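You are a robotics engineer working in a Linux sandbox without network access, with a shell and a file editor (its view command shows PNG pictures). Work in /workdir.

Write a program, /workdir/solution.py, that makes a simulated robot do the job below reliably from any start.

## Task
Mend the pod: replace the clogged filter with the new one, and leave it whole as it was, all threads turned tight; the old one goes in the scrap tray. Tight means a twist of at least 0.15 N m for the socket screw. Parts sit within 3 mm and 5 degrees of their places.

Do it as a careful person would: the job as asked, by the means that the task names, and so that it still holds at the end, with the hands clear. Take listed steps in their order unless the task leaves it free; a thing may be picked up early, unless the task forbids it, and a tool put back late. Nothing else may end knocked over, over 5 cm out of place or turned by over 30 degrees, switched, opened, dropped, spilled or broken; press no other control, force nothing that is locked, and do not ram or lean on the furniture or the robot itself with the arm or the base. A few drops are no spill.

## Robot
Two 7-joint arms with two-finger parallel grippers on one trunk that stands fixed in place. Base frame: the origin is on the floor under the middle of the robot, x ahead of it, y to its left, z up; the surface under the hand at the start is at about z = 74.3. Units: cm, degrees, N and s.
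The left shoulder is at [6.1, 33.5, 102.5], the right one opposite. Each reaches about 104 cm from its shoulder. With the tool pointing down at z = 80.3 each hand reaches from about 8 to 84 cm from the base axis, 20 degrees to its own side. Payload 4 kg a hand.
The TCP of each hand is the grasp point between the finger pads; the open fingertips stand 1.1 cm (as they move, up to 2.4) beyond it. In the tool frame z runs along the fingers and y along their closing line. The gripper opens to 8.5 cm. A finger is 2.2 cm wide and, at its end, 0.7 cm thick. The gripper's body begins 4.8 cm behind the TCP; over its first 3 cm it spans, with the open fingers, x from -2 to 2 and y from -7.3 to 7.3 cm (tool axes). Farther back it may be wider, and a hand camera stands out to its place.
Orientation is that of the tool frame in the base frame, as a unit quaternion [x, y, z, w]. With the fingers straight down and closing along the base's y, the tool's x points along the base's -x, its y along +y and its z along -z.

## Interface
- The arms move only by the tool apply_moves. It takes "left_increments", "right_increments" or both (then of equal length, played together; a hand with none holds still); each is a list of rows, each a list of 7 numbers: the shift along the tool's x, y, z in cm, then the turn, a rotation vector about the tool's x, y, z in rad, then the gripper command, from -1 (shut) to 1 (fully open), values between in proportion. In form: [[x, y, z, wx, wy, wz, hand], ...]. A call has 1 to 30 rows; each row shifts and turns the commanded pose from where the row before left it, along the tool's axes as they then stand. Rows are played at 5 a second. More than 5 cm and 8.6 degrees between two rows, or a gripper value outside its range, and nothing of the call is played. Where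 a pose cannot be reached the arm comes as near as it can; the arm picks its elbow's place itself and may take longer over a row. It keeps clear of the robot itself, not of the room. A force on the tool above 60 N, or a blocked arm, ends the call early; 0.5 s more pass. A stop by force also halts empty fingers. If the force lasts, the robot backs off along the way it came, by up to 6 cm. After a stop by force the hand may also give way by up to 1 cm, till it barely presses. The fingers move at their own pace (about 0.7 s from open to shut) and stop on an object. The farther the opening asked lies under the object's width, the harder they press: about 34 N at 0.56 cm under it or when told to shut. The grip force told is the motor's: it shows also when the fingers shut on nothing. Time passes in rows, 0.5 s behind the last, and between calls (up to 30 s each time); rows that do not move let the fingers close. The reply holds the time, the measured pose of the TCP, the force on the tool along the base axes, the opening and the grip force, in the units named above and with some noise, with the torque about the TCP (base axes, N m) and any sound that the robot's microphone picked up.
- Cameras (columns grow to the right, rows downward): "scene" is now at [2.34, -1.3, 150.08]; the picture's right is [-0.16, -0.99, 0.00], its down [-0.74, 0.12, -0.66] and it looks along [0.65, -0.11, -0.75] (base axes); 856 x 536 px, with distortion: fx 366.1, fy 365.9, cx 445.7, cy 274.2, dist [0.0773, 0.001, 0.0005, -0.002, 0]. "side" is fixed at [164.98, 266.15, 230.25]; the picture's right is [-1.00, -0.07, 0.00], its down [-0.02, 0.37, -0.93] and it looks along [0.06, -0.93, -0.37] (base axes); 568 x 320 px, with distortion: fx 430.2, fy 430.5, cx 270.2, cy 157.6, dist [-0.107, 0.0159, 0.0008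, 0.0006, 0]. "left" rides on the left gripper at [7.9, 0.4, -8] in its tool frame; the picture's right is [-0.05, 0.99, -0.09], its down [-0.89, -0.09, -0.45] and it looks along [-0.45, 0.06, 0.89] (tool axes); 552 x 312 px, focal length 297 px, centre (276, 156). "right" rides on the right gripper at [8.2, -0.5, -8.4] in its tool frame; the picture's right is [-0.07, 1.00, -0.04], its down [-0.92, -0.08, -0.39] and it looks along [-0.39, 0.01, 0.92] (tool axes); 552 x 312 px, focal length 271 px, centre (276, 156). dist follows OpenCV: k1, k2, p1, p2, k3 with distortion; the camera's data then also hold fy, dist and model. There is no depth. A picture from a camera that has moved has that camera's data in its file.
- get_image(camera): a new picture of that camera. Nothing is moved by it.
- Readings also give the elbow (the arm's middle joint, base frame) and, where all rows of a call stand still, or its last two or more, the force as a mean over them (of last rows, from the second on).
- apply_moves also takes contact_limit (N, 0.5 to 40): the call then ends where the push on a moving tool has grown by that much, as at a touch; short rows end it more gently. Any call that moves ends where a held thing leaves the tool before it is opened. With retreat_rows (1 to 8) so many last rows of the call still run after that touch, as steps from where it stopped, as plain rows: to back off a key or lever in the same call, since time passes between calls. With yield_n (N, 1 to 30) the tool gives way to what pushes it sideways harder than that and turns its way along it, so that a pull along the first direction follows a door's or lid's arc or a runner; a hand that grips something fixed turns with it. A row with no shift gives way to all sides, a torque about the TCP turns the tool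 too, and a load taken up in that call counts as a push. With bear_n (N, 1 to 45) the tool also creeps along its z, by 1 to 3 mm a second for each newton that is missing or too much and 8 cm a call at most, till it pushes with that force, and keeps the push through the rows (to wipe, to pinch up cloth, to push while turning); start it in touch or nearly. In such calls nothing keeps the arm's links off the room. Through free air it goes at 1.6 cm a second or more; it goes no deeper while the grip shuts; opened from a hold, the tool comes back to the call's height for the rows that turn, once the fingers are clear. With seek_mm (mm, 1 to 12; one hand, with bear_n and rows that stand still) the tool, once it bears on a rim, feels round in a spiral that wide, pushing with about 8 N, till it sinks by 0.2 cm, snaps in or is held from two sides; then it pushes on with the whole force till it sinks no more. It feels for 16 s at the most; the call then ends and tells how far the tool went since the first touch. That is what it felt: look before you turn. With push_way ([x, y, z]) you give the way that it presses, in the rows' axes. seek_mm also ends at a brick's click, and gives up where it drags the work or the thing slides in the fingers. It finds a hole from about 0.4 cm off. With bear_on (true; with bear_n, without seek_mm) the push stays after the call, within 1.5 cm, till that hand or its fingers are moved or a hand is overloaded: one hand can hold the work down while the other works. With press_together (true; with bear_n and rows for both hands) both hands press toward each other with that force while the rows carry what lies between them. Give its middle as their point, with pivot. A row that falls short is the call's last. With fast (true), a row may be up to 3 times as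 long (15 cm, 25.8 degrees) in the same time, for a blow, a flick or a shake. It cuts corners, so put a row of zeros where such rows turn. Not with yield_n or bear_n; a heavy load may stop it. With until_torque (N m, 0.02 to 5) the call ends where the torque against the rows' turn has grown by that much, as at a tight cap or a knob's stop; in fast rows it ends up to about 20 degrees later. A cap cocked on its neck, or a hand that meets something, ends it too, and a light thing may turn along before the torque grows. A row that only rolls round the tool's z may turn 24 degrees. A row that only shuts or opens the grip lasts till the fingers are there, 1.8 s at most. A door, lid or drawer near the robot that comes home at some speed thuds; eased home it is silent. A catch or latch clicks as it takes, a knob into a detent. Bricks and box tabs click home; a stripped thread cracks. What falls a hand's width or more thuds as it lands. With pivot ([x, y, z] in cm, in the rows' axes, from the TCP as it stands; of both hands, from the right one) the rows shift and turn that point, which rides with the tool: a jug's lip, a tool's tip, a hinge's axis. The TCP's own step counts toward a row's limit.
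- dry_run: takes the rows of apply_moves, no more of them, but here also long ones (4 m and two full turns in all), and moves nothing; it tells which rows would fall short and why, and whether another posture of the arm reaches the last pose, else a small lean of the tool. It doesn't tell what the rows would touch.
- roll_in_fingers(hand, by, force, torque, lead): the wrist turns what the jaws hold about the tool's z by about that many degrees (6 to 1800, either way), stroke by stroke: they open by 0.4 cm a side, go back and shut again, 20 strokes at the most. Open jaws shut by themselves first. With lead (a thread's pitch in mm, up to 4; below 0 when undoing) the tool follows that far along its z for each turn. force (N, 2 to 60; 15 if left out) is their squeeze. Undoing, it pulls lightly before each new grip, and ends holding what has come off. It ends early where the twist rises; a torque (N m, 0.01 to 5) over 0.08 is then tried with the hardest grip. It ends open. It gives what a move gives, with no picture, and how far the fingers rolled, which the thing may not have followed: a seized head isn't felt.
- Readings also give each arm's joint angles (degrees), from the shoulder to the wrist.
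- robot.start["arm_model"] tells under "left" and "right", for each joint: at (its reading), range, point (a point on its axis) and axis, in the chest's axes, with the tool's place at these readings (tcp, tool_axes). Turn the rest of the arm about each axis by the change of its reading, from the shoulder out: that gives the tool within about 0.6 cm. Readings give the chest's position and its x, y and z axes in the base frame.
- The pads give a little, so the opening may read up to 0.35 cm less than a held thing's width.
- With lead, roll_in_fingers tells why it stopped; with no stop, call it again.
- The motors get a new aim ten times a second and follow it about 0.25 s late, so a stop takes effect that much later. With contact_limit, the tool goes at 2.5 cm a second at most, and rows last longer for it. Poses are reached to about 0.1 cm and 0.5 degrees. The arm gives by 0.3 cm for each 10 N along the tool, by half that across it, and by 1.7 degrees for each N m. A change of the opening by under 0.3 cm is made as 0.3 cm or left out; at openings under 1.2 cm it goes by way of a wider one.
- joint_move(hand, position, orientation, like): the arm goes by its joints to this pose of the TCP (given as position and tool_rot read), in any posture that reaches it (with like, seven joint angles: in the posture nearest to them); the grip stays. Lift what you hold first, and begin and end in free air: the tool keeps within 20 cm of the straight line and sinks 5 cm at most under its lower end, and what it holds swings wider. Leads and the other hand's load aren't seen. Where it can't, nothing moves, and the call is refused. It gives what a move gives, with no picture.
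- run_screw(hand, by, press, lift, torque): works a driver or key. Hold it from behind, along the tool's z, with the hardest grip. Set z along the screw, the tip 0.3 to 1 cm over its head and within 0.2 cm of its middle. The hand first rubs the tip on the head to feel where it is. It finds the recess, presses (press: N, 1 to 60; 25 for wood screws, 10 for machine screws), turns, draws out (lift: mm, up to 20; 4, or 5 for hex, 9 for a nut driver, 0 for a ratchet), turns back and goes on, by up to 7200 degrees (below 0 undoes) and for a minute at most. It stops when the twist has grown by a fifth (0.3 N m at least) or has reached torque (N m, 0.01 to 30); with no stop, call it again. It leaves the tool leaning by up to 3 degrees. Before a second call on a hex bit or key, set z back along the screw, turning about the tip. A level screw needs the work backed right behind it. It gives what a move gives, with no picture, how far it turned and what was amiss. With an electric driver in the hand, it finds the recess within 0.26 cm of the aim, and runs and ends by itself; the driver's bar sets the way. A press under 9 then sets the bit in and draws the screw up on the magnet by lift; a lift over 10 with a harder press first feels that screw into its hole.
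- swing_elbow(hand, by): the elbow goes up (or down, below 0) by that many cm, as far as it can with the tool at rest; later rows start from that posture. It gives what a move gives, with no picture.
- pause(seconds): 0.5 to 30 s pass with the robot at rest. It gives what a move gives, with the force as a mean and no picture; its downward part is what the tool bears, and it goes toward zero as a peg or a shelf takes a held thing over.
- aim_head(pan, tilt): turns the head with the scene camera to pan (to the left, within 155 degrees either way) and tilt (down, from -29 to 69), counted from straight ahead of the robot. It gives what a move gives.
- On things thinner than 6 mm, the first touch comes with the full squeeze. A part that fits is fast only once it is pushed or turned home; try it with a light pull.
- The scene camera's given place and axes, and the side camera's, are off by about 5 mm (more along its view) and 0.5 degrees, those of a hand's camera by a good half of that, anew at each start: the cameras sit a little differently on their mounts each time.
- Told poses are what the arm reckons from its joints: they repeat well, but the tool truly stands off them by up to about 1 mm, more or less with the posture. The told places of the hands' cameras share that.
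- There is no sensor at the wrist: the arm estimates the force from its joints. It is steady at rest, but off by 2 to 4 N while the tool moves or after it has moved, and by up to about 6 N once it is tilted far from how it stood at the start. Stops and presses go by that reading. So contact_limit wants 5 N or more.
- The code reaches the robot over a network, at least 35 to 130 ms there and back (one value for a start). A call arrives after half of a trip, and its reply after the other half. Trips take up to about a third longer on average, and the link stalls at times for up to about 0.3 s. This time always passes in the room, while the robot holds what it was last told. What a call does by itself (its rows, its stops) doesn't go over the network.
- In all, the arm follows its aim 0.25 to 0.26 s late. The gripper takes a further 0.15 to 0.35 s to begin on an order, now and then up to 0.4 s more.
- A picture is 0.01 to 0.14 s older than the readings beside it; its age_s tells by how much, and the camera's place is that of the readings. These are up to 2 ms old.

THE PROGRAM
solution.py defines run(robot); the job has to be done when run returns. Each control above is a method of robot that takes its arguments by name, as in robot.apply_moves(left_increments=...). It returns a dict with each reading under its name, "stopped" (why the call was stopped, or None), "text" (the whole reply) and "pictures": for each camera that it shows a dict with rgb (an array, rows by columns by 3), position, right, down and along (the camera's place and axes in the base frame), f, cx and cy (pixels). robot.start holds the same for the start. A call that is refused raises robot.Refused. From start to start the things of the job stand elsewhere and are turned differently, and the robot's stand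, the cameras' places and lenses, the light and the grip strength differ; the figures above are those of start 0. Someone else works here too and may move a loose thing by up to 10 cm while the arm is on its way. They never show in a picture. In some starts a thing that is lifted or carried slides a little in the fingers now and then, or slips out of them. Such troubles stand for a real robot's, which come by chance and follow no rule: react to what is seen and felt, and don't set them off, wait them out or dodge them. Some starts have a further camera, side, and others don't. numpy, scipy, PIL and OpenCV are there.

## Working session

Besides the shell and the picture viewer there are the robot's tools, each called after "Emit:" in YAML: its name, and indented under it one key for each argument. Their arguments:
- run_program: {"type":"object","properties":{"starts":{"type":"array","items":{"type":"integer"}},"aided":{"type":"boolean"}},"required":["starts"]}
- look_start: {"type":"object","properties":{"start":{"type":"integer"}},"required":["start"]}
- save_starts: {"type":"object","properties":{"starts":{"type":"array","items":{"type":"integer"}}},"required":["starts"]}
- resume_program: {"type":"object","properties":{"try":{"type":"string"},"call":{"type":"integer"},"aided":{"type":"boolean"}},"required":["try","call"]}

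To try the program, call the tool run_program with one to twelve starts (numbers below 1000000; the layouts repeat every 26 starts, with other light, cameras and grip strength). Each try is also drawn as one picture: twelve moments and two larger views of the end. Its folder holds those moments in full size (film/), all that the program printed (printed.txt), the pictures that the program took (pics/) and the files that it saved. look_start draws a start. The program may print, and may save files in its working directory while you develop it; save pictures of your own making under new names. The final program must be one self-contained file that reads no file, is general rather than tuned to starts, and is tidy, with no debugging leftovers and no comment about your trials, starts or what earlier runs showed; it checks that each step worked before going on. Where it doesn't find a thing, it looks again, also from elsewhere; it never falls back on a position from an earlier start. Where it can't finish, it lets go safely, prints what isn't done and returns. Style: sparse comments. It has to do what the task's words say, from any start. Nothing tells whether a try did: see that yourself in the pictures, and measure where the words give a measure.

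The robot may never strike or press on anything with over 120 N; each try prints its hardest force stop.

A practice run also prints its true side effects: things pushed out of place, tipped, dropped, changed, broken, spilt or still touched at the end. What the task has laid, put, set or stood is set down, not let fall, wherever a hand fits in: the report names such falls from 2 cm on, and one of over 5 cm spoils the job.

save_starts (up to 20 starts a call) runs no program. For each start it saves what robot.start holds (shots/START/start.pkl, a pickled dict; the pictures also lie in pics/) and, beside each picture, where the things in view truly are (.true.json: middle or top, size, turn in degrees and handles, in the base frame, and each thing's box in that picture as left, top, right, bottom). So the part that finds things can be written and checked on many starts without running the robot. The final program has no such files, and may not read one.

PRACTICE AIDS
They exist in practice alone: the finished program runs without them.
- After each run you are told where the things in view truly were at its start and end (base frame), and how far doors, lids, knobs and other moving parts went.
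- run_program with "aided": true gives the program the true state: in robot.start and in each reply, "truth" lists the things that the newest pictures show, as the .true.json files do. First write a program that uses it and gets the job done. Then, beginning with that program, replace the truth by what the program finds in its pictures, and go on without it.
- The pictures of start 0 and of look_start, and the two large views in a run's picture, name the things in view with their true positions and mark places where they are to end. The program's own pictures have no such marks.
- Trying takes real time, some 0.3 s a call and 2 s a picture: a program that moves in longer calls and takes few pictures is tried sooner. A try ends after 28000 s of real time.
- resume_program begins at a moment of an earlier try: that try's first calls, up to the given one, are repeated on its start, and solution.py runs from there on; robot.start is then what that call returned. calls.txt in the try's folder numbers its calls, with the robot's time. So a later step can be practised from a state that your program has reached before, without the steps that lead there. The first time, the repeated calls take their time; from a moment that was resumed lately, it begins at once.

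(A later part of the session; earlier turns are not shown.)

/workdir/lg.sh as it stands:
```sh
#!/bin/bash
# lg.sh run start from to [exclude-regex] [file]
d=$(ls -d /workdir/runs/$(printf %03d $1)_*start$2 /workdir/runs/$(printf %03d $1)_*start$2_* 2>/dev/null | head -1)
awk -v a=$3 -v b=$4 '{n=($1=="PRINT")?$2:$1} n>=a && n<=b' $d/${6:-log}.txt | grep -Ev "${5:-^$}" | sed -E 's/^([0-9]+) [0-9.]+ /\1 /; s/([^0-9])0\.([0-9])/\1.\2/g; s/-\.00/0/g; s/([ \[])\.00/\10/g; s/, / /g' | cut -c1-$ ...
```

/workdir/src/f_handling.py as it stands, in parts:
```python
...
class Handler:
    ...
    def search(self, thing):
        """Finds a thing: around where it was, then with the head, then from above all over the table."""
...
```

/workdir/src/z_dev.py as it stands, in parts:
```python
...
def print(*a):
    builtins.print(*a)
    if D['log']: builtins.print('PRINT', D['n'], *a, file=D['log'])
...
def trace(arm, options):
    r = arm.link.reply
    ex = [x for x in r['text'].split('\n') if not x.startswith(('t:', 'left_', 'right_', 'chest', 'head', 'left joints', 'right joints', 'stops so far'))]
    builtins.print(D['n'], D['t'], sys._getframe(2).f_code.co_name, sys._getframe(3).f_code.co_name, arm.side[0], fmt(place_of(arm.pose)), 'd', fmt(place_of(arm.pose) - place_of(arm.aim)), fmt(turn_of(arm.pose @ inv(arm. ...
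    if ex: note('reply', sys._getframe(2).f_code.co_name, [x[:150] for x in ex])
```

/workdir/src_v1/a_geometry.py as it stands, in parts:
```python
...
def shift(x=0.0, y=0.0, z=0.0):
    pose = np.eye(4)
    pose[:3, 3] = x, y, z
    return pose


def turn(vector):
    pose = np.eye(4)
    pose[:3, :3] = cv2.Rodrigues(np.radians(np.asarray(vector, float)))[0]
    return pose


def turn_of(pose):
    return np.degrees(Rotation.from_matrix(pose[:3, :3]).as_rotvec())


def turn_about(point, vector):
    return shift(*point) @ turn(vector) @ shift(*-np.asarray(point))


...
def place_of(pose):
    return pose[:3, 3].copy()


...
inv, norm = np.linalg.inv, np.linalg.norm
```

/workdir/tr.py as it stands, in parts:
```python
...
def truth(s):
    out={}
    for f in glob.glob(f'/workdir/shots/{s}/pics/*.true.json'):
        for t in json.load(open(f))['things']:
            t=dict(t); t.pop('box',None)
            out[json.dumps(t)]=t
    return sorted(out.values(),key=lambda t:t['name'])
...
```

```bash
cd /workdir && ./lg.sh 18 0 100 262 | grep "peck\|approach" | awk '{if($2=="peck") printf "%s:%s/%s ",$3,int($4),$5; else printf "\n%s ",$0}' | cut -c1-420; echo; ./lg.sh 18 0 255 290 "peck|rim"; ./lg.sh 18 0 30 280 "" truth | sed 's/| newfil[^|]*//; s/| sucpla[^|]*//; s/| scrtra[^|]*//; s/| podlea[^|]*//'
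```

```text
0:16/0 1:16/-.01 
110 approach 270 390 .17 .17 ERR [1.34 -.44 -1.43] yaw -90.0/270.0 tilt .0/1 2:16/-.22 3:16/-.34 4:16/-.33 5:16/-.24 6:16/-.32 7:16/-.32 8:66/-.31 9:66/-.32 
142 approach 270 390 .17 .24 ERR [1.36 -.49 -1.39] yaw -90.1/-90.0 tilt .1/0 10:66/0 11:66/-.01 12:66/-.02 13:66/-.02 14:66/-.03 15:66/-.17 16:66/-.20 17:66/-.21 
172 approach 270 390 .24 .32 ERR [1.29 -.52 -1.14] yaw -89.9/-90.0 tilt .1/2 18:66/-.02 19:66/.06 20:66/-.05 21:66/-.06 22:66/.42 0:16/-.09 1:16/-.08 
202 approach 270 390 .34 .43 ERR [1.28 -.26 -1.38] yaw -89.8/270.0 tilt .3/2 2:16/0 3:16/.02 4:16/-.22 5:16/-.20 6:16/-.21 7:16/-.22 8:66/-.21 9:66/-.23 
232 approach 270 390 .43 .48 ERR [1.21 -.02 -1.08] yaw -89.7/-90.0 tilt .2/5 10:66/-.02 11:66/0 12:66/.02 13:66/0 14:66/-.01 15:66/.59 0:16/.59 0:16/.55 0:16/-.92 

258 stroke .48 .50 [-.70 1.80 -.70] [-.06 -.07 -.15]
267 gauge [.63 .62 .70 .70 .65 .64] [-.03 .06 0] ERR [.28 .44 .27] yaw -89.8/-90.0 tilt .1/8 #24
PRINT 272 Trying again: the key does not meet the pod.
275 SLID [.68 .68 .72 .72 .72 .68] [-.09 .18 0] ERR [-.35 .09 .16] yaw -10.1/-10.0 tilt .2/8 #25
275 hold ERR [-.33 .09 -.25] yaw -10.1/-10.0 tilt .1/8
277 gauge [.67 .67 .68 .72 .72 .66] [0 -.02 0] ERR [-.35 .07 .11] yaw -9.6/-9.0 tilt .2/8 #26
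30 | socscr [71.00 3.50 81.00] y-100.0 t0 | socscr [68.80 -8.90 81.00]
33 | socscr [71.00 3.50 81.00] y-100.0 t0 | socscr [68.80 -8.90 81.00]
36 | touval [69.90 -2.70 82.70] y-100.0 t0 | socscr [71.00 3.50 81.00]
70 | touval [69.90 -2.70 82.70] y-100.0 t0 | socscr [71.00 3.50 81.20]
72 | touval [69.90 -2.70 82.70] y-100.0 t0 | socscr [71.00 3.50 81.20]
106 | touval [69.90 -2.70 82.70] y-100.0 t0 | socscr [71.00 3.50 81.20
136 | touval [69.90 -2.70 82.70] y-100.0 t0 | socscr [71.00 3.50 81.30
138 | touval [69.90 -2.70 82.70] y-100.0 t0 | socscr [71.00 3.50 81.30
168 | touval [69.90 -2.70 82.70] y-100.0 t0 | socscr [71.00 3.50 81.40
196 | touval [69.90 -2.70 82.70] y-100.0 t0 | socscr [71.00 3.50 81.50
198 | touval [69.90 -2.70 82.70] y-100.0 t0 | socscr [71.00 3.50 81.50
228 | touval [69.90 -2.70 82.70] y-100.0 t0 | socscr [71.00 3.50 81.50
267 | touval [69.90 -2.70 82.70] y-100.0 t0 | socscr [71.00 3.50 81.50
275 | socscr [71.00 3.50 81.50] y50.0 t0 | socscr [68.80 -8.90 81.00] 
277 | socscr [71.00 3.50 81.50] y50.0 t0 | socscr [68.80 -8.90 81.00] 
```

```bash
cd /workdir && cat > sl.py <<'EOF'
import sys,glob,re
for d in sorted(glob.glob(f'/workdir/runs/{sys.argv[1]}_*')):
    out=[]; name=''
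    for l in open(d+'/log.txt'):
        w=l.split()
        if len(w)<3: continue
        if w[2]=='follow': name=w[4][:3] if w[4][0].isalpha() else w[3]
        if w[2]=='taken': out.append(f'\n   {w[0]} {name}({float(w[4]):.0f}N)'); t0=float(w[1])
        if w[2]=='SLID':
            m=re.findall(r'\[([^\]]*)\]',l); x,z,t=map(float,m[1].split()); tt=re.search(r'tilt [\d.]+/(\d+)',l)
            out.append(f'{float(w[1])-t0:.0f}s:{x:.1f},{z:.2f},{t:.0f}/{tt.group(1) if tt else ""}')
        if 'slipped' in l: out.append('OUT@'+w[1])
        if w[2]=='put': out.append(f'put{float(w[1])-t0:.0f}s')
    s=' '.join(out); s=re.sub(r'\n   \d+ (\w+)\(\d+N\) put\d+s ?',r'[\1 ok] ',s)
    print(d[-10:],s.replace('0.','.'))
EOF
python3 sl.py 018
```

```text
018_start0 
   33 key(34N) 72s:.1,-.13,0/1 158s:-.1,.28,0/1 259s:-.1,.05,0/2 388s:-.1,.18,-0/8
18_start10 
   32 key(41N) 26s:-.1,.28,0/2 84s:-.1,.12,-0/1 86s:.1,-.16,0/1 202s:-.1,-.00,0/0 345s:-.1,.20,0/3 422s:-.1,.04,3/2 424s:.1,-.10,-1/0 480s:-.1,.12,-0/5 585s:-.5,.36,-6/10 604s:.1,-.12,0/15 606s:.1,-.11,0/15 607s:-.1,.15,0/15 put649s
18_start12 [key ok] [key ok] [pla ok] [val ok] [fil ok] [fil ok] [val ok] [pla ok] 
   471 key(81N) 31s:-.1,.14,-1/0 put89s 
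   552 key(82N) 7s:-.4,-.13,2/2 put54s [key ok] 
   637 key(82N) 51s:.0,.13,-0/1 64s:.0,-.17,-0/1 put91s [key ok] [key ok] 
18_start14 
   30 key(96N) 121s:-.1,-.08,-3/3 186s:-.0,.17,0/0 205s:.0,-.16,0/0 put369s [pla ok] [val ok] [fil ok] [fil ok] [val ok] [pla ok] 
   341 key(97N) 399s:.4,-.07,-1/1 517s:-.0,.13,-0/1 519s:-.0,-.14,-0/1 put551s 
   754 key(97N) 206s:-.0,-.13,0/0 218s:.0,.14,0/0 put230s
018_start2 
   33 key(96N) 63s:.0,.56,0/1 106s:.0,.27,0/0 172s:.0,.63,0/0 273s:.0,.61,-0/0 put328s [pla ok] [val ok] [fil ok] [fil ok] [val ok] [pla ok] 
   331 key(96N) 28s:.0,.34,-0/0 76s:.0,-.32,-0/0 78s:.1,-.12,-1/0 90s:-.0,.15,-0/0 put101s 
   409 key(96N) 151s:-.0,.15,0/0 188s:.0,1.41,0/0 200s:-.0,-.19,0/1 353s:.0,1.01,-0/1 put365s [key ok] 
018_start4 
   30 key(33N) 35s:-.0,.67,0/0 64s:-.0,.69,0/0 107s:-.0,.44,0/0 OUT@111 
   122 key(33N) OUT@124
018_start6 [key ok] [pla ok] [val ok] [fil ok] 
   232 fil(39N) 4s:.2,-.32,4/0 [fil ok] [val ok] [pla ok] 
   323 key(64N) 277s:.0,-.33,-0/0 286s:-.2,.37,0/0 287s:.0,-.13,-0/0 311s:-.3,-.91,-24/1 313s:-.1,.29,-0/24 put325s
018_start9 
   32 key(40N) 295s:-.2,.23,0/0 297s:.1,-.22,0/0 631s:-.0,-.16,0/1 put652s [pla ok] [val ok] [fil ok] [fil ok] [val ok] [pla ok] [key ok] 
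   592 key(39N) 6s:.1,-.15,0/1 20s:-.0,.11,0/1 put32s [key ok] [key ok] [key ok] [key ok] 
```

```bash
cd /workdir && echo S14; W=210 ./lg.sh 18 14 341 760 "peck 0 16|stroke|gauge|hold|rim" | grep -v "peck [0-9]* [0-9.]* -\?[0.][01]\? *[0-9]* " | sed 's/\(wind [^[]*\).*/\1/' | head -48; echo S9; ./lg.sh 18 9 455 600 "" truth | sed 's/| newfil[^|]*//; s/| scrtra[^|]*//; s/| podlea[^|]*//' > /dev/null; awk '$1>=455 && $1<=600' runs/018_start9/truth.txt | sed 's/| newfil[^|]*//; s/| clofil[^|]*//; s/| touval[^|]*//; s/| scrtra[^|]*//; s/| podlea[^|]*//; s/| hexkey[^|]*//; s/0\([] ]\)/\1/g' | grep suc | uniq -f2
```

```text
S14
341 taken 2.10 97.30 ERR [.03 -.05 -.11] yaw 8.5/9.0 tilt .6/0 #57
348 approach 480 240 .50 .51 ERR [1.24 .08 -1.44] yaw 120.0/120.0 tilt .2/0
369 wind .61 .51 
372 peck 0 -16.00 .51 [0 0] [-.01 -.10]
387 wind .59 .43 
390 peck 0 -16.00 .05 [0 0] [.03 -.04]
393 peck 1 -16.00 .05 [-.04 .04] [.08 -.02]
400 approach 480 240 .35 .31 ERR [1.26 -.04 -1.37] yaw 120.0/120.0 tilt .3/0
402 peck 2 -16.00 .01 [.01 -.08] [.01 .05]
405 peck 3 -16.00 .03 [.06 .08] [.03 .02]
408 peck 4 -16.00 .03 [-.12 -.02] [.03 .06]
411 peck 5 -16.00 .01 [.11 -.07] [.09 .06]
414 peck 6 -16.00 .01 [-.04 .14] [.04 .10]
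417 peck 7 -16.00 0 [-.07 -.14] [-.01 -.06]
430 approach 480 240 .31 .30 ERR [1.37 .15 -1.33] yaw 120.2/120.0 tilt .1/0
460 approach 480 240 .30 .45 ERR [1.29 .16 -1.38] yaw 120.2/120.0 tilt .3/0
493 wind .50 .45 
496 peck 0 -16.00 -.05 [0 0] [.06 -.05]
499 peck 1 -16.00 .45 [-.04 .04] [.03 -.01]
514 wind .53 .37 
517 peck 0 -16.00 -.04 [0 0] [-.05 0]
520 peck 1 -16.00 -.02 [-.04 .04] [.01 .02]
527 approach 480 240 .29 .35 ERR [1.29 .13 -1.42] yaw 120.0/120.0 tilt .3/0
529 peck 2 -16.00 .14 [.01 -.08] [.03 .06]
532 peck 3 -16.00 .13 [.06 .08] [0 -.04]
535 peck 4 -16.00 .02 [-.12 -.02] [0 .03]
538 peck 5 -16.00 .51 [.11 -.07] [0 .02]
553 wind .59 .35 
556 peck 0 -16.00 .50 [0 0] [-.02 .05]
571 wind .61 .27 
574 peck 0 -16.00 .53 [0 0] [-.04 .06]
589 wind .58 .19 
592 peck 0 -16.00 .52 [0 0] [-.03 .04]
608 eased 1.06 .22 [.01 .11 -.01 .02 .01 -.15 0 .02 -.09 .15 .05 -.04 .01 .01 .50]
615 approach 240 480 .11 -.01 ERR [1.29 .15 -1.38] yaw -120.3/240.0 tilt .3/0
621 approach 460 220 .50 .47 ERR [1.18 .05 -1.55] yaw 100.2/100.0 tilt .2/0
625 eased -3.27 -5.97 [-9.13]
629 SLID [.47 .47 .69 .66 .68 .57] [.43 -.07 -1.18] ERR [.09 -.07 .07] yaw -140.1/220.0 tilt .8/1 #65
635 approach 220 460 .47 .50 ERR [1.33 .12 -1.33] yaw -140.0/220.0 tilt .2/1
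641 approach 220 460 .50 .49 ERR [1.25 .21 -1.45] yaw -140.0/220.0 tilt .0/1
653 approach 220 460 .49 .50 ERR [1.32 .31 -1.46] yaw -140.0/220.0 tilt .1/1
669 approach 220 460 .50 .49 ERR [1.21 .16 -1.33] yaw -140.1/220.0 tilt .3/1
699 approach 220 460 .49 .51 ERR [1.23 .11 -1.44] yaw -139.8/220.0 tilt .1/0
708 SLID [.68 .68 .68 .68 .54 .68] [0 .13 0] ERR [-.05 -.03 -.02] yaw 100.1/100.0 tilt .4/1 #71
710 SLID [.67 .68 .69 .69 .55 .69] [0 -.14 0] ERR [-.01 0 .05] yaw 100.1/100.0 tilt .5/1 #72
716 approach 460 220 .51 .48 ERR [1.30 .06 -1.38] yaw 100.0/100.0 tilt .1/0
PRINT 716 Trying again: a screw did not run down tight.
742 put hex key [-.07 -.01 0]
S9
46 763. | sucpla [57.0 -3.1 75.5] y-94. t | socscr [57.4 3.3 74.9] y-11. t | socscr [56.4 -9.3 74.9] y129. t 
53 858.1 | sucpla [56.9 -3.1 75.6] y-94. t | socscr [57.4 3.3 74.9] y-11. t | socscr [56.4 -9.3 74.9] y129. t 
533 861.6 | sucpla [68.4 -3.3 87.0] y-94. t | socscr [68.9 3.1 85.9] y-11. t | socscr [67.9 -9.5 85.9] y129. t 
548 874.6 | sucpla [68.4 -3.3 81.7] y-95. t | socscr [69.4 2.7 81.3] y19. t57 | socscr [66.5 -19.5 74.5] y-85. t89 
```

```bash
cd /workdir && cat > tc.sh <<'EOF'
#!/bin/bash
d=$(ls -d /workdir/runs/$(printf %03d $1)_*start$2 /workdir/runs/$(printf %03d $1)_*start$2_* 2>/dev/null | head -1)
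awk -v a=$3 -v b=$4 '$1>=a && $1<=b' $d/trace.txt | cut -d' ' -f1,3,6-23 | sed -E 's/([^0-9])0\.([0-9])/\1.\2/g; s/-\.00/0/g; s/([ \[])\.00/\10/g; s/, / /g'
EOF
cat > tu.sh <<'EOF'
#!/bin/bash
# tu.sh run start from to regex
d=$(ls -d /workdir/runs/$(printf %03d $1)_*start$2 /workdir/runs/$(printf %03d $1)_*start$2_* 2>/dev/null | head -1)
awk -F'|' -v a=$3 -v b=$4 -v r="$5" '{split($1,h," "); if(h[1]>=a && h[1]<=b){s=""; for(i=2;i<=NF;i++) if($i~r) s=s $i; if(s!="" && s!=p) print h[1], s; p=s}}' $d/truth.txt | sed -E 's/(\.[0-9])0/\1/g; s/\.0 t/ t/g'
EOF
chmod +x tc.sh tu.sh; ./tc.sh 18 14 621 628; echo; ./tc.sh 18 9 532 547; echo; ./lg.sh 18 12 440 466;  ./tu.sh 18 12 440 720 "suc|soc"
```

```text
621 move [64.68 16.87 93.51] d [.01 0 -.04] [-.23 -.01 .23] F [1.7 .6 -.8] -.05 w 2.15 96.8
622 move [65.09 16.96 94.13] d [0 .02 .11] [-.02 -.22 .09] F [.9 -.2 -1.8] .18 w 2.15 96.7
623 seat [64.90 16.61 92.13] d [-.19 -.33 -.14] [.27 .60 -13.65] F [-2.1 7.8 -2.9] -9.13 w 4.52 97.2
624 wind [64.90 16.57 92.22] d [-.19 -.37 .10] [.10 .15 -5.87] F [-4.5 1.7 2.6] -3.27 w 4.03 97.0
625 wind [64.90 16.56 92.23] d [-.19 -.38 .01] [.09 .16 -10.32] F [-5.1 5.1 1.7] -5.97 w 4.09 96.7
626 draw_out [65.03 16.92 93.98] d [-.06 -.02 -.04] [.09 .17 -.03] F [.8 -1.8 -.9] .06 w 2.2 97.6
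627 move [63.58 16.73 95.84] d [.07 .03 1.02] [.07 .36 7.65] F [.9 .0 -1.1] -.09 w 2.2 96.6
628 move [63.52 16.68 94.92] d [.01 -.02 .10] [.08 .36 -.12] F [.5 1.4 -.9] -.03 w 2.2 96.4

532 move [68.39 -3.24 87.95] d [.01 .02 .04] [0 -.16 .12] F [.6 1.4 -2.1] .04 w 5.2 23.1
534 creep [68.36 -3.24 86.62] d [-.02 .02 -.09] [.17 -.01 .12] F [.8 .8 -1.9] .1 w 5.2 23.5
535 lower [68.36 -3.25 86.28] d [-.02 .01 .02] [.01 0 -.37] F [.9 .1 -.8] .28 w 5.2 23.0
536 lower [68.38 -3.24 85.85] d [0 .02 .04] [.01 0 -.37] F [.7 .5 -.5] .18 w 5.2 23.3
537 lower [68.40 -3.24 85.42] d [.02 .02 .06] [.01 0 -.37] F [.4 1.2 -1.1] .06 w 5.2 23.4
538 lower [68.30 -3.22 84.93] d [-.08 .04 .02] [.01 0 -.21] F [.4 .7 -.9] .13 w 5.2 23.1
539 lower [68.37 -3.24 84.45] d [-.01 .02 -.01] [.01 0 -.29] F [.7 .7 -1.4] .27 w 5.2 23.6
540 lower [68.36 -3.22 84.02] d [-.02 .04 .01] [.01 0 -.29] F [.9 1.2 -1.1] .17 w 5.2 23.5
541 lower [68.35 -3.25 83.61] d [-.03 .01 .05] [.01 0 -.29] F [1.1 1.4 -1.8] -.01 w 5.2 24.1
542 lower [68.37 -3.26 83.16] d [-.01 0 .05] [.01 0 -.21] F [.5 .7 -.6] .1 w 5.2 23.5
543 lower [68.40 -3.25 82.73] d [.02 .01 .07] [.01 .16 -.21] F [1.0 -.5 -1.4] .22 w 5.2 23.4
544 lower [68.43 -3.25 82.72] d [.05 .01 .26] [.01 .16 -.37] F [.3 -2.3 4.4] .27 w 5.2 23.6
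545 release [68.39 -3.28 82.73] d [.01 -.02 .07] [.01 0 -.21] F [2.2 -.7 1.5] .11 w 5.2 23.3
546 set_fingers [68.35 -3.26 82.70] d [-.03 0 .04] [-.16 .01 -.05] F [.4 .3 -.4] .09 w 6.83 .0
547 move [68.36 -3.24 88.27] d [-.02 .02 .11] [-.16 .01 -.05] F [.2 .6 -.2] -.06 w 6.83 .0

442 follow suction plate .84 [.04 -.01 0 0 0 -.27] ERR [-.01 -.09 -.10] yaw 7.5/8.0 tilt .0/0 #58
445 taken 5.20 48.60 ERR [-.08 -.08 -.20] yaw 7.7/8.0 tilt .2/0 #59
448 gauge [.70 .70 .69 .61 .70 .47] [.01 0 0] ERR [-.03 -.06 -.11] yaw 7.2/7.0 tilt .2/0 #60
459 put suction plate [.01 -.01 -.01]
463 follow suction plate .83 [0 .02 0 0 0 .33] ERR [-.01 -.02 -.10] yaw 7.6/8.0 tilt .0/0 #61
463 STEP tighten the screws and put the key back
463 key plan 7.70 [[.26 -.12 0] 10.58 -3.55]
465 follow hex key .72 [0 0 0 .01 .10 -.06] ERR [-.01 -.02 -.15] yaw 7.0/7.0 tilt .3/0 #62
442  sucpla [54.0 15.0 76.5] y-82 t0  socscr [53.2 21.2 75.9] y80 t0  socscr [54.9 8.8 75.9] y10 t0 
445  sucpla [54.1 15.0 76.6] y-82 t0  socscr [53.2 21.2 75.9] y80 t0  socscr [54.9 8.8 75.9] y10 t0 
448  sucpla [67.4 13.7 88.0] y-83 t0  socscr [66.7 20.0 86.9] y80 t0  socscr [68.2 7.5 86.9] y10 t0 
463  sucpla [67.3 13.7 82.7] y-82 t0  socscr [66.5 20.0 82.1] y80 t0  socscr [68.2 7.5 82.1] y10 t0 
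486  sucpla [67.4 13.7 82.7] y-82 t0  socscr [66.7 20.2 82.1] y116 t26  socscr [68.2 7.5 82.1] y10 t0 
570  sucpla [67.3 13.7 82.7] y-82 t0  socscr [66.6 20.2 82.2] y131 t29  socscr [68.2 7.5 82.1] y10 t0 
578  sucpla [67.3 13.7 82.7] y-83 t0  socscr [66.8 20.2 82.1] y124 t33  socscr [68.2 7.5 82.1] y10 t0 
613  sucpla [67.3 13.7 82.7] y-83 t0  socscr [66.8 20.2 82.1] y114 t32  socscr [68.2 7.5 82.1] y10 t0 
653  sucpla [67.3 13.7 82.7] y-82 t0  socscr [66.6 20.2 82.2] y145 t29  socscr [68.2 7.5 82.1] y10 t0 
661  sucpla [67.3 13.7 82.7] y-83 t0  socscr [66.8 20.3 82.2] y140 t37  socscr [68.2 7.5 82.1] y10 t0 
669  sucpla [67.3 13.7 82.7] y-83 t0  socscr [66.8 20.3 82.2] y141 t37  socscr [68.2 7.5 82.1] y10 t0 
679  sucpla [67.3 13.7 82.7] y-83 t0  socscr [66.8 20.2 82.1] y138 t32  socscr [68.2 7.5 82.1] y10 t0 
```

```bash
cd /workdir && cat > xl.py <<'EOF'
np.set_printoptions(suppress=True, precision=2, linewidth=200)
class H:
    def __init__(s, robot, side='left', opening=0.0):
        s.r, s.side, s.opening = robot, side, opening
        s.last = robot.start if side+'_position' in robot.start else robot.pause(seconds=0.5); s.aim = s.pose; s.f=open('x.txt','w',buffering=1)
    @property
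    def pose(s):
        M = shift(*s.last[s.side+'_position']); M[:3,:3] = Rotation.from_quat(s.last[s.side+'_tool_rot']).as_matrix(); return M
    def play(s, poses, stride=4.0, swing=8.4, **o):
        rows = []
        for pose in poses:
            change = inv(s.aim) @ pose; way, vector = place_of(change), turn_of(change)
            count = int(max(norm(way) / stride, norm(vector) / swing)) + 1
            rows += [[*(way / count @ turn(vector * k / count)[:3, :3]), *np.radians(vector / count), 2 * s.opening / 8.5 - 1] for k in range(count)]
            s.aim = pose
        for i in range(0, len(rows), 30):
            s.last = s.r.apply_moves(**{s.side+'_increments': np.round(rows[i:i+30], 7).tolist()}, **o)
            if s.last['stopped']: s.p('STOP', s.last['stopped'][:90]); s.aim = s.pose; return False
        return True
    def by(s, x=0, y=0, z=0, **o): return s.play([shift(x, y, z) @ s.aim], **o)
    def spin(s, point, angle, **o):
        a = s.aim; return s.play([turn_about(point, Z * t) @ a for t in np.linspace(0, angle, int(abs(angle) / 8.35) + 2)[1:]], **o)
    def grip(s, w): s.opening = w; s.play([s.aim, s.aim])
    def p(s, *a): print(*a, file=s.f)
    def st(s, tag=''):
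        g = lambda k: s.last[s.side+'_'+k]
        s.p(tag, place_of(s.pose), 'd', place_of(s.pose)-place_of(s.aim), '%.1f'%turn_of(s.pose@inv(s.aim))[2], 'F', g('contact_force'), 'Tz', g('ft_torque')[2], 'w', g('gripper_width'))
    def tru(s, *names, cam=None, quiet=False):
        T = [t for t in s.r.get_image(camera=cam or s.side).get('truth') or [] if 'centre' in t and any(n in t['name'] for n in names)]
        if not quiet: s.p('   ', *[f"{t['name'][-5:]} {t['centre']} y{t['yaw']:.0f} t{t['tilt']}".replace(',','') for t in T])
        return T
EOF
cat > xb.sh <<'EOF'
#!/bin/bash
cat /workdir/src/a_geometry.py /workdir/xl.py - > /workdir/solution.py
EOF
chmod +x xb.sh; sed -n '534,550p' runs/018_start9/calls.txt | cut -c1-100; ./xb.sh <<'EOF'
def run(robot):
    h=H(robot,opening=4.65)
    h.st(); h.tru('screw','plate')
    for z in (-.45,-.45,-.2,.2):
        h.by(z=z); h.st(); h.tru('screw','plate')
    h.grip(6.8); h.tru('screw','plate')
    h.by(z=5.5,stride=1.5); h.tru('screw','plate')
EOF
```

```text
534 863.2 s apply_moves
535 864.0 s apply_moves
536 864.8 s apply_moves
537 865.6 s apply_moves
538 866.4 s apply_moves
539 867.1 s apply_moves
540 867.9 s apply_moves
541 868.7 s apply_moves
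542 869.5 s apply_moves
543 870.3 s apply_moves
544 871.0 s apply_moves
545 871.8 s apply_moves
546 873.2 s apply_moves
547 874.6 s apply_moves
548 874.6 s get_image
549 880.5 s apply_moves
550 885.7 s apply_moves
```

Emit:
resume_program:
  try: "018_start9"
  call: 541
  aided: true

```text
start 9: the program ran to its end; ended at 876 s after 13 calls; force stops 0; side effects: pod plate is still touched; picture: runs/019_start9/film.png
truly, at the start (base frame, cm): new filter middle [75.4, 12.7, 75.4], turned 131.0 degrees; suction plate middle [68.4, -3.3, 81.7], turned -95.0 degrees; socket screw middle [68.9, 3.0, 80.6], turned -95.0 degrees; socket screw middle [67.9, -9.6, 80.6], turned -95.0 degrees; scrap tray top [68.3, -26.5, 74.3], turned -69.0 degrees; tee handle hex key middle [70.4, 27.2, 80.2], turned -95.0 degrees; scrap tray middle [68.3, -26.5, 75.3], turned -69.0 degrees
truly, at the end (base frame, cm): new filter middle [68.4, -3.3, 80.0], turned 127.0 degrees; touch valve middle [68.4, -3.4, 82.3], turned -94.0 degrees; suction plate middle [68.3, -3.3, 82.6], turned -95.0 degrees; socket screw middle [68.9, 3.1, 81.5], turned -11.0 degrees; socket screw middle [67.8, -9.4, 81.5], turned 128.0 degrees; clogged filter middle [68.4, -26.4, 75.8], turned -68.0 degrees; scrap tray top [68.3, -26.5, 74.3], turned -69.0 degrees; scrap tray middle [68.3, -26.5, 75.3], turned -69.0 degrees; vacuum pod leaflet middle [93.9, -17.9, 87.8], turned -94.0 degrees; tee handle hex key middle [70.5, 27.0, 80.2], turned -95.0 degrees
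```

```bash
cd /workdir && cat $(ls -d runs/* | tail -1)/x.txt
```

```text
 [ 36.51  50.43 111.85] d [0. 0. 0.] 0.0 F [0.5, 1.3, 0.9] Tz 0.13 w 8.53
    plate [68.3 -3.3 82.6] y-95 t0 screw [68.9 3.1 81.5] y-11 t0 screw [67.8 -9.5 81.5] y128 t0
 [ 36.53  50.43 111.4 ] d [0.02 0.   0.  ] 0.0 F [1.0, 0.7, 1.8] Tz 0.16 w 4.62
    plate [68.3 -3.3 82.6] y-95 t0 screw [68.9 3.1 81.5] y-11 t0 screw [67.8 -9.4 81.5] y128 t0
 [ 36.57  50.44 110.93] d [ 0.06  0.01 -0.02] 0.0 F [1.5, 0.4, 3.0] Tz 0.2 w 4.62
    plate [68.3 -3.3 82.6] y-95 t0 screw [68.9 3.1 81.5] y-11 t0 screw [67.8 -9.4 81.5] y128 t0
 [ 36.53  50.41 110.77] d [ 0.02 -0.02  0.02] 0.0 F [0.8, 0.5, 2.6] Tz 0.18 w 4.62
    plate [68.3 -3.3 82.6] y-95 t0 screw [68.9 3.1 81.5] y-11 t0 screw [67.8 -9.4 81.5] y128 t0
 [ 36.54  50.44 110.96] d [0.03 0.01 0.01] 0.0 F [-0.2, -0.3, 1.1] Tz 0.06 w 4.62
    plate [68.3 -3.3 82.6] y-95 t0 screw [68.9 3.1 81.5] y-11 t0 screw [67.8 -9.4 81.5] y128 t0
    plate [68.3 -3.3 82.6] y-95 t0 screw [68.9 3.1 81.5] y-11 t0 screw [67.8 -9.4 81.5] y128 t0
    plate [68.3 -3.3 82.6] y-95 t0 screw [68.9 3.1 81.5] y-11 t0 screw [67.8 -9.4 81.5] y128 t0
```

```bash
cd /workdir && ./xb.sh <<'EOF'
def run(robot):
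    h=H(robot,'right',opening=4.65)
    h.aim=shift(.03,-.01,-.05)@h.aim
    for z in (-.45,-.45,-.2,.2):
        h.by(z=z); h.st(); h.tru('screw','plate',cam='scene')
    h.grip(6.8); h.tru('screw','plate',cam='scene')
    h.by(z=5.5,stride=1.5); h.tru('screw','plate',cam='scene')
    robot.pause(seconds=3); h.tru('screw','plate',cam='scene')
EOF
```

```text
(no output)
```

Emit:
resume_program:
  try: "018_start9"
  call: 541
  aided: true

```text
start 9: the program ran to its end; ended at 879 s after 14 calls; force stops 0; side effects: none; picture: runs/020_start9/film.png
truly, at the start (base frame, cm): new filter middle [75.4, 12.7, 75.4], turned 131.0 degrees; suction plate middle [68.4, -3.3, 81.7], turned -95.0 degrees; socket screw middle [68.9, 3.0, 80.6], turned -95.0 degrees; socket screw middle [67.9, -9.6, 80.6], turned -95.0 degrees; scrap tray top [68.3, -26.5, 74.3], turned -69.0 degrees; tee handle hex key middle [70.4, 27.2, 80.2], turned -95.0 degrees; scrap tray middle [68.3, -26.5, 75.3], turned -69.0 degrees
truly, at the end (base frame, cm): touch valve middle [68.4, -3.4, 82.3], turned -94.0 degrees; suction plate middle [68.4, -3.3, 81.7], turned -95.0 degrees; socket screw middle [69.4, 2.7, 81.3], turned 19.0 degrees; socket screw middle [66.5, -19.5, 74.5], turned -85.0 degrees; clogged filter middle [68.4, -26.5, 75.8], turned -69.0 degrees; scrap tray top [68.4, -26.7, 74.3], turned -70.0 degrees; scrap tray middle [68.4, -26.7, 75.3], turned -70.0 degrees; vacuum pod leaflet middle [93.9, -17.9, 87.8], turned -94.0 degrees; tee handle hex key middle [70.5, 27.0, 80.2], turned -95.0 degrees
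```

```bash
cd /workdir && cat $(ls -d runs/* | tail -1)/x.txt
```

```text
 [68.38 -3.26 83.15] d [-0.02 -0.02  0.04] 0.1 F [0.5, 0.7, -0.6] Tz 0.1 w 5.2
    plate [68.4 -3.3 82.2] y-95 t0 screw [69.4 2.7 81.7] y19 t57 screw [67.0 -18.1 74.9] y-143 t40
 [68.4  -3.24 82.74] d [ 0.   -0.    0.08] -0.1 F [0.8, 0.6, -0.7] Tz 0.23 w 5.2
    plate [68.4 -3.2 81.8] y-95 t0 screw [69.4 2.8 81.3] y19 t57 screw [66.5 -19.5 74.5] y-85 t89
 [68.42 -3.24 82.73] d [ 0.02 -0.    0.27] -0.1 F [1.1, 1.1, 1.8] Tz 0.24 w 5.2
    plate [68.4 -3.3 81.8] y-95 t0 screw [69.4 2.8 81.3] y19 t57 screw [66.5 -19.5 74.5] y-85 t89
 [68.39 -3.27 82.74] d [-0.01 -0.03  0.08] 0.1 F [3.2, 0.9, 1.1] Tz 0.12 w 5.2
    plate [68.4 -3.3 81.8] y-95 t0 screw [69.4 2.7 81.3] y19 t57 screw [66.5 -19.5 74.5] y-85 t89
    plate [68.4 -3.3 81.7] y-95 t0 screw [69.4 2.7 81.3] y19 t57 screw [66.5 -19.5 74.5] y-85 t89
    plate [68.4 -3.3 81.7] y-95 t0 screw [69.4 2.7 81.3] y19 t57 screw [66.5 -19.5 74.5] y-85 t89
    plate [68.4 -3.3 81.7] y-95 t0 screw [69.4 2.7 81.3] y19 t57 screw [66.5 -19.5 74.5] y-85 t89
```

```bash
cd /workdir && ls && wc -l src/*.py && cat src/a_geometry.py src/c_things.py
```

```text
build.py
d_col.py
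d_parts.py
d_parts2.py
d_pod.py
dev.py
df.py
lg.sh
lib0.py
lib1.py
mont.py
pics
runs
shots
sl.py
solution.py
src
src_v1
start0
sv.py
t1.py
t_find.py
tc.sh
tr.py
tu.sh
xb.sh
xl.py
   70 src/a_geometry.py
  228 src/b_vision.py
  119 src/c_things.py
  220 src/d_arm.py
  160 src/e_bench.py
  304 src/f_handling.py
  278 src/g_job.py
  204 src/old_vision.py
   52 src/z_dev.py
 1635 total
"""Replaces the clogged filter of the vacuum pod. Lengths in cm, angles in degrees; poses are 4 x 4 matrices."""
from collections import namedtuple
from contextlib import suppress
from copy import copy
from functools import cache
from itertools import chain, product

import cv2
import numpy as np
from scipy.spatial import ConvexHull
from scipy.spatial.transform import Rotation

X, Y, Z = np.eye(3)


# ---------------------------------------------------------------- geometry

def shift(x=0.0, y=0.0, z=0.0):
    pose = np.eye(4)
    pose[:3, 3] = x, y, z
    return pose


def turn(vector):
    pose = np.eye(4)
    pose[:3, :3] = cv2.Rodrigues(np.radians(np.asarray(vector, float)))[0]
    return pose


def turn_of(pose):
    return np.degrees(Rotation.from_matrix(pose[:3, :3]).as_rotvec())


def turn_about(point, vector):
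    return shift(*point) @ turn(vector) @ shift(*-np.asarray(point))


def upright(point, yaw=0.0):
    return shift(*point) @ turn(Z * yaw)


def nudge(step):
    return shift(*step[:3]) @ turn(step[3:])


def step_of(pose):
    return np.r_[pose[:3, 3], turn_of(pose)]


def carry(pose, points):
    return np.asarray(points) @ pose[:3, :3].T + pose[:3, 3]


def place_of(pose):
    return pose[:3, 3].copy()


def yaw_of(pose):
    return np.degrees(np.arctan2(-pose[0, 1], pose[1, 1]))


def tilt_of(pose):
    return np.degrees(np.arccos(np.clip(pose[2, 2], -1, 1)))


def wrap(angle, period=360.0):
    return (angle + period / 2) % period - period / 2


inv, norm = np.linalg.inv, np.linalg.norm
from b_vision import *
# ---------------------------------------------------------------- the gripper and the things of the job

SCREW_Y, SCREW_TOP, SOCKET, LEAD, THREAD = 6.32, 1.6, 0.5, 0.125, 0.5  # on the plate; THREAD is the engaged length
FILTER_SEAT, PLATE_SEAT, VALVE_SEAT, FLANGE = 4.6, 6.2, 7.1, 0.8
RACK_HOLES, RACK_FLOOR, TRAY_FLOOR = (4.5, -1.0, -5.0), 0.6, 0.4
WIDE = 8.5


def tips(width):
    """How far the fingertips stand beyond the TCP at this opening."""
    return np.sqrt(5.7 ** 2 - (width / 2 - 0.55) ** 2) - 3.25


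def mirrored(points):
    return np.array([(side * x, y, z) for x, y, z in points for side in (-1, 1)])


@cache
def gripper(width):
    tip, inner = tips(width), width / 2
    finger = mirrored((x, y, z) for x, outer, z in ((0.7, inner + 0.75, tip), (1.15, inner + 1.1, tip - 0.4),
                                                    (1.4, inner + 3.2, tip - 4), (2, 7.3, -4.8)) for y in (inner, outer))
    camera = block(3.5, 3, -12.5, -7.5) + 7.5 * X
    return Shape([finger, finger * [1, -1, 1], block(2, 7.3, -7.8, -4.8), block(4, 4.6, -31, -7.8), camera], spacing=0.8)


@cache
def fingers(width):
    return Shape(gripper(width).solids[:2], spacing=5)


PAD_OUTLINE = (1.093, -2.662), (1.093, 0.652), (0.964, 0.953), (0.663, 1.082)
OPEN_PADS = Shape([mirrored((x, side * y, z) for x, z in PAD_OUTLINE for y in layer)
                   for layer in ((4.287, 4.439), (4.439, 4.957)) for side in (-1, 1)], spacing=0.2)

FOOT = block(4.15, 12.95, 0, 1.95)
CLOSED_POD = Shape([block(2.585, 7.61, 1.95, 7.0), block(2.555, 4.76, 7.0, 9.45), FOOT])
BODY = Shape([block(2.59, 7.61, 1.95, PLATE_SEAT), FOOT] + [drum(0.58, PLATE_SEAT, 7.35, y, 12) for y in (-3.41, 3.41)],
             [circle(d, PLATE_SEAT, y, 16) for d in (1.3, 0.77) for y in (-SCREW_Y, SCREW_Y)])
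PLATE = Shape([block(2.585, 7.61, 0, FLANGE), block(2.555, 4.76, FLANGE, 3.25)],
              bulk=[drum(1.4, FLANGE, SCREW_TOP + THREAD, y, 12) for y in (-SCREW_Y, SCREW_Y)], spacing=0.4)
FILTER = Shape([np.r_[drum(3.0, 2.28, 2.86), circle(2.72, 3.0)], drum(2.9, 0.55, 2.28),
                np.r_[circle(2.4, 0), circle(3.0, 0.55)]], [circle(1.66, 3.0)], 0.4)
VALVE = Shape([np.r_[drum(2.29, 0.55, 1.37), circle(2.0, 1.51)], drum(1.5, 0, 0.55, sides=12),
               np.r_[drum(0.58, 1.51, 2.55, sides=12), circle(0.35, 2.8, sides=12)]], spacing=0.32)
HANDLE_SECTION = [(a * y, b * z) for y, z in ((1.1, 0.71), (0.71, 1.1)) for a in (-1, 1) for b in (-1, 1)]
KEY = Shape([mirrored((x, k * y, 10.3 + k * z) for x, k in ((3.42, 1), (3.81, 0.65)) for y, z in HANDLE_SECTION),
             drum(0.66, 0, 9.2, sides=12)], spacing=0.3)
RACK = Shape([block(2.5, 7.0, 0, 5.0)], [circle(0.82, 5.0, y, 12) for y in RACK_HOLES])

Grip = namedtuple("Grip", "pose width opening squeeze")


def downward(yaw=0.0, pitch=0.0):
    return turn(Z * yaw) @ turn(Y * -pitch) @ turn(X * 180)


def pinches(height, depth, width, yaws, pitches, corner=0.0, squeeze=None):
    """Grips on a thing's axis at this height and this far behind the fingertips, when pitched nearer a pad's corner."""
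    return [Grip(shift(z=height) @ downward(yaw, pitch)
                 @ shift(x=corner * np.clip(pitch / 25, -1, 1), z=depth - tips(width)),
                 width, min(width + 1.6, WIDE), width - 0.55 if squeeze is None else squeeze)
            for yaw in yaws for pitch in sorted({side * p for p in pitches for side in (-1, 1)})]


def resting(shape, vector):
    return shift(z=-carry(turn(vector), shape.corners)[:, 2].min()) @ turn(vector)


class Thing:
    """A part with its colour test, the ways it can lie and be held, and where it is (None while not known)."""

    def __init__(self, name, shape, tint, grips=(), lying=(), is_round=False):
        self.name, self.shape, self.tint, self.grips, self.is_round = name, shape, tint, grips, is_round
        self.rests = [np.eye(4)] + [resting(shape, vector) for vector in lying]
        self.pose = self.last_seen = self.origin = None

    def spins(self, pose):
        return self.is_round and abs(pose[2, 2]) > 0.9

    def lose(self):
        self.last_seen, self.pose = self.pose, None


def is_green(red, blue, light):
    return red < -0.3


def is_grey_green(red, blue, light):
    return (red < -0.16) & (red > -0.45) & (light < 0.1)


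def is_red(red, blue, light):
    return (red > 0.35) & (blue > -0.3)


def is_white(red, blue, light):
    return (blue - red > 0.09) & (red > -0.24) & (light > -0.8)


def is_yellow(red, blue, light):
    return blue < -0.2


def is_brown(red, blue, light):
    return (red - blue > 0.12) & (red > 0.04) & (red < 0.45)


def is_table(red, blue, light):
    return (abs(red) < 0.08) & (blue < 0.08) & (blue > -0.25) & (light > -0.5)


AROUND, LEANS, STEEP = range(0, 360, 30), (0, 12, 24, 36), (50, 65, 115, 130, 145, 160)
FILTER_GRIPS = pinches(2.5, 0.6, 3.0, AROUND, LEANS, 0.5) + pinches(1.6, 0.6, 3.0, AROUND, STEEP)
VALVE_GRIPS = pinches(1.35, 0.6, 2.3, AROUND, LEANS, 0.5) + pinches(1.35, 0.5, 2.3, AROUND, (48, 60), 0.6)
PLATE_GRIPS = pinches(2.0, 1.3, 5.2, (90, -90), LEANS)
KEY_GRIPS = pinches(10.3, 1.9, 2.2, (0, 180), LEANS + (44,), squeeze=0.0)
KEY_END_GRIPS = pinches(10.3, 0.3, 7.6, (90, -90), (35, 50, 65), squeeze=0.0)
```

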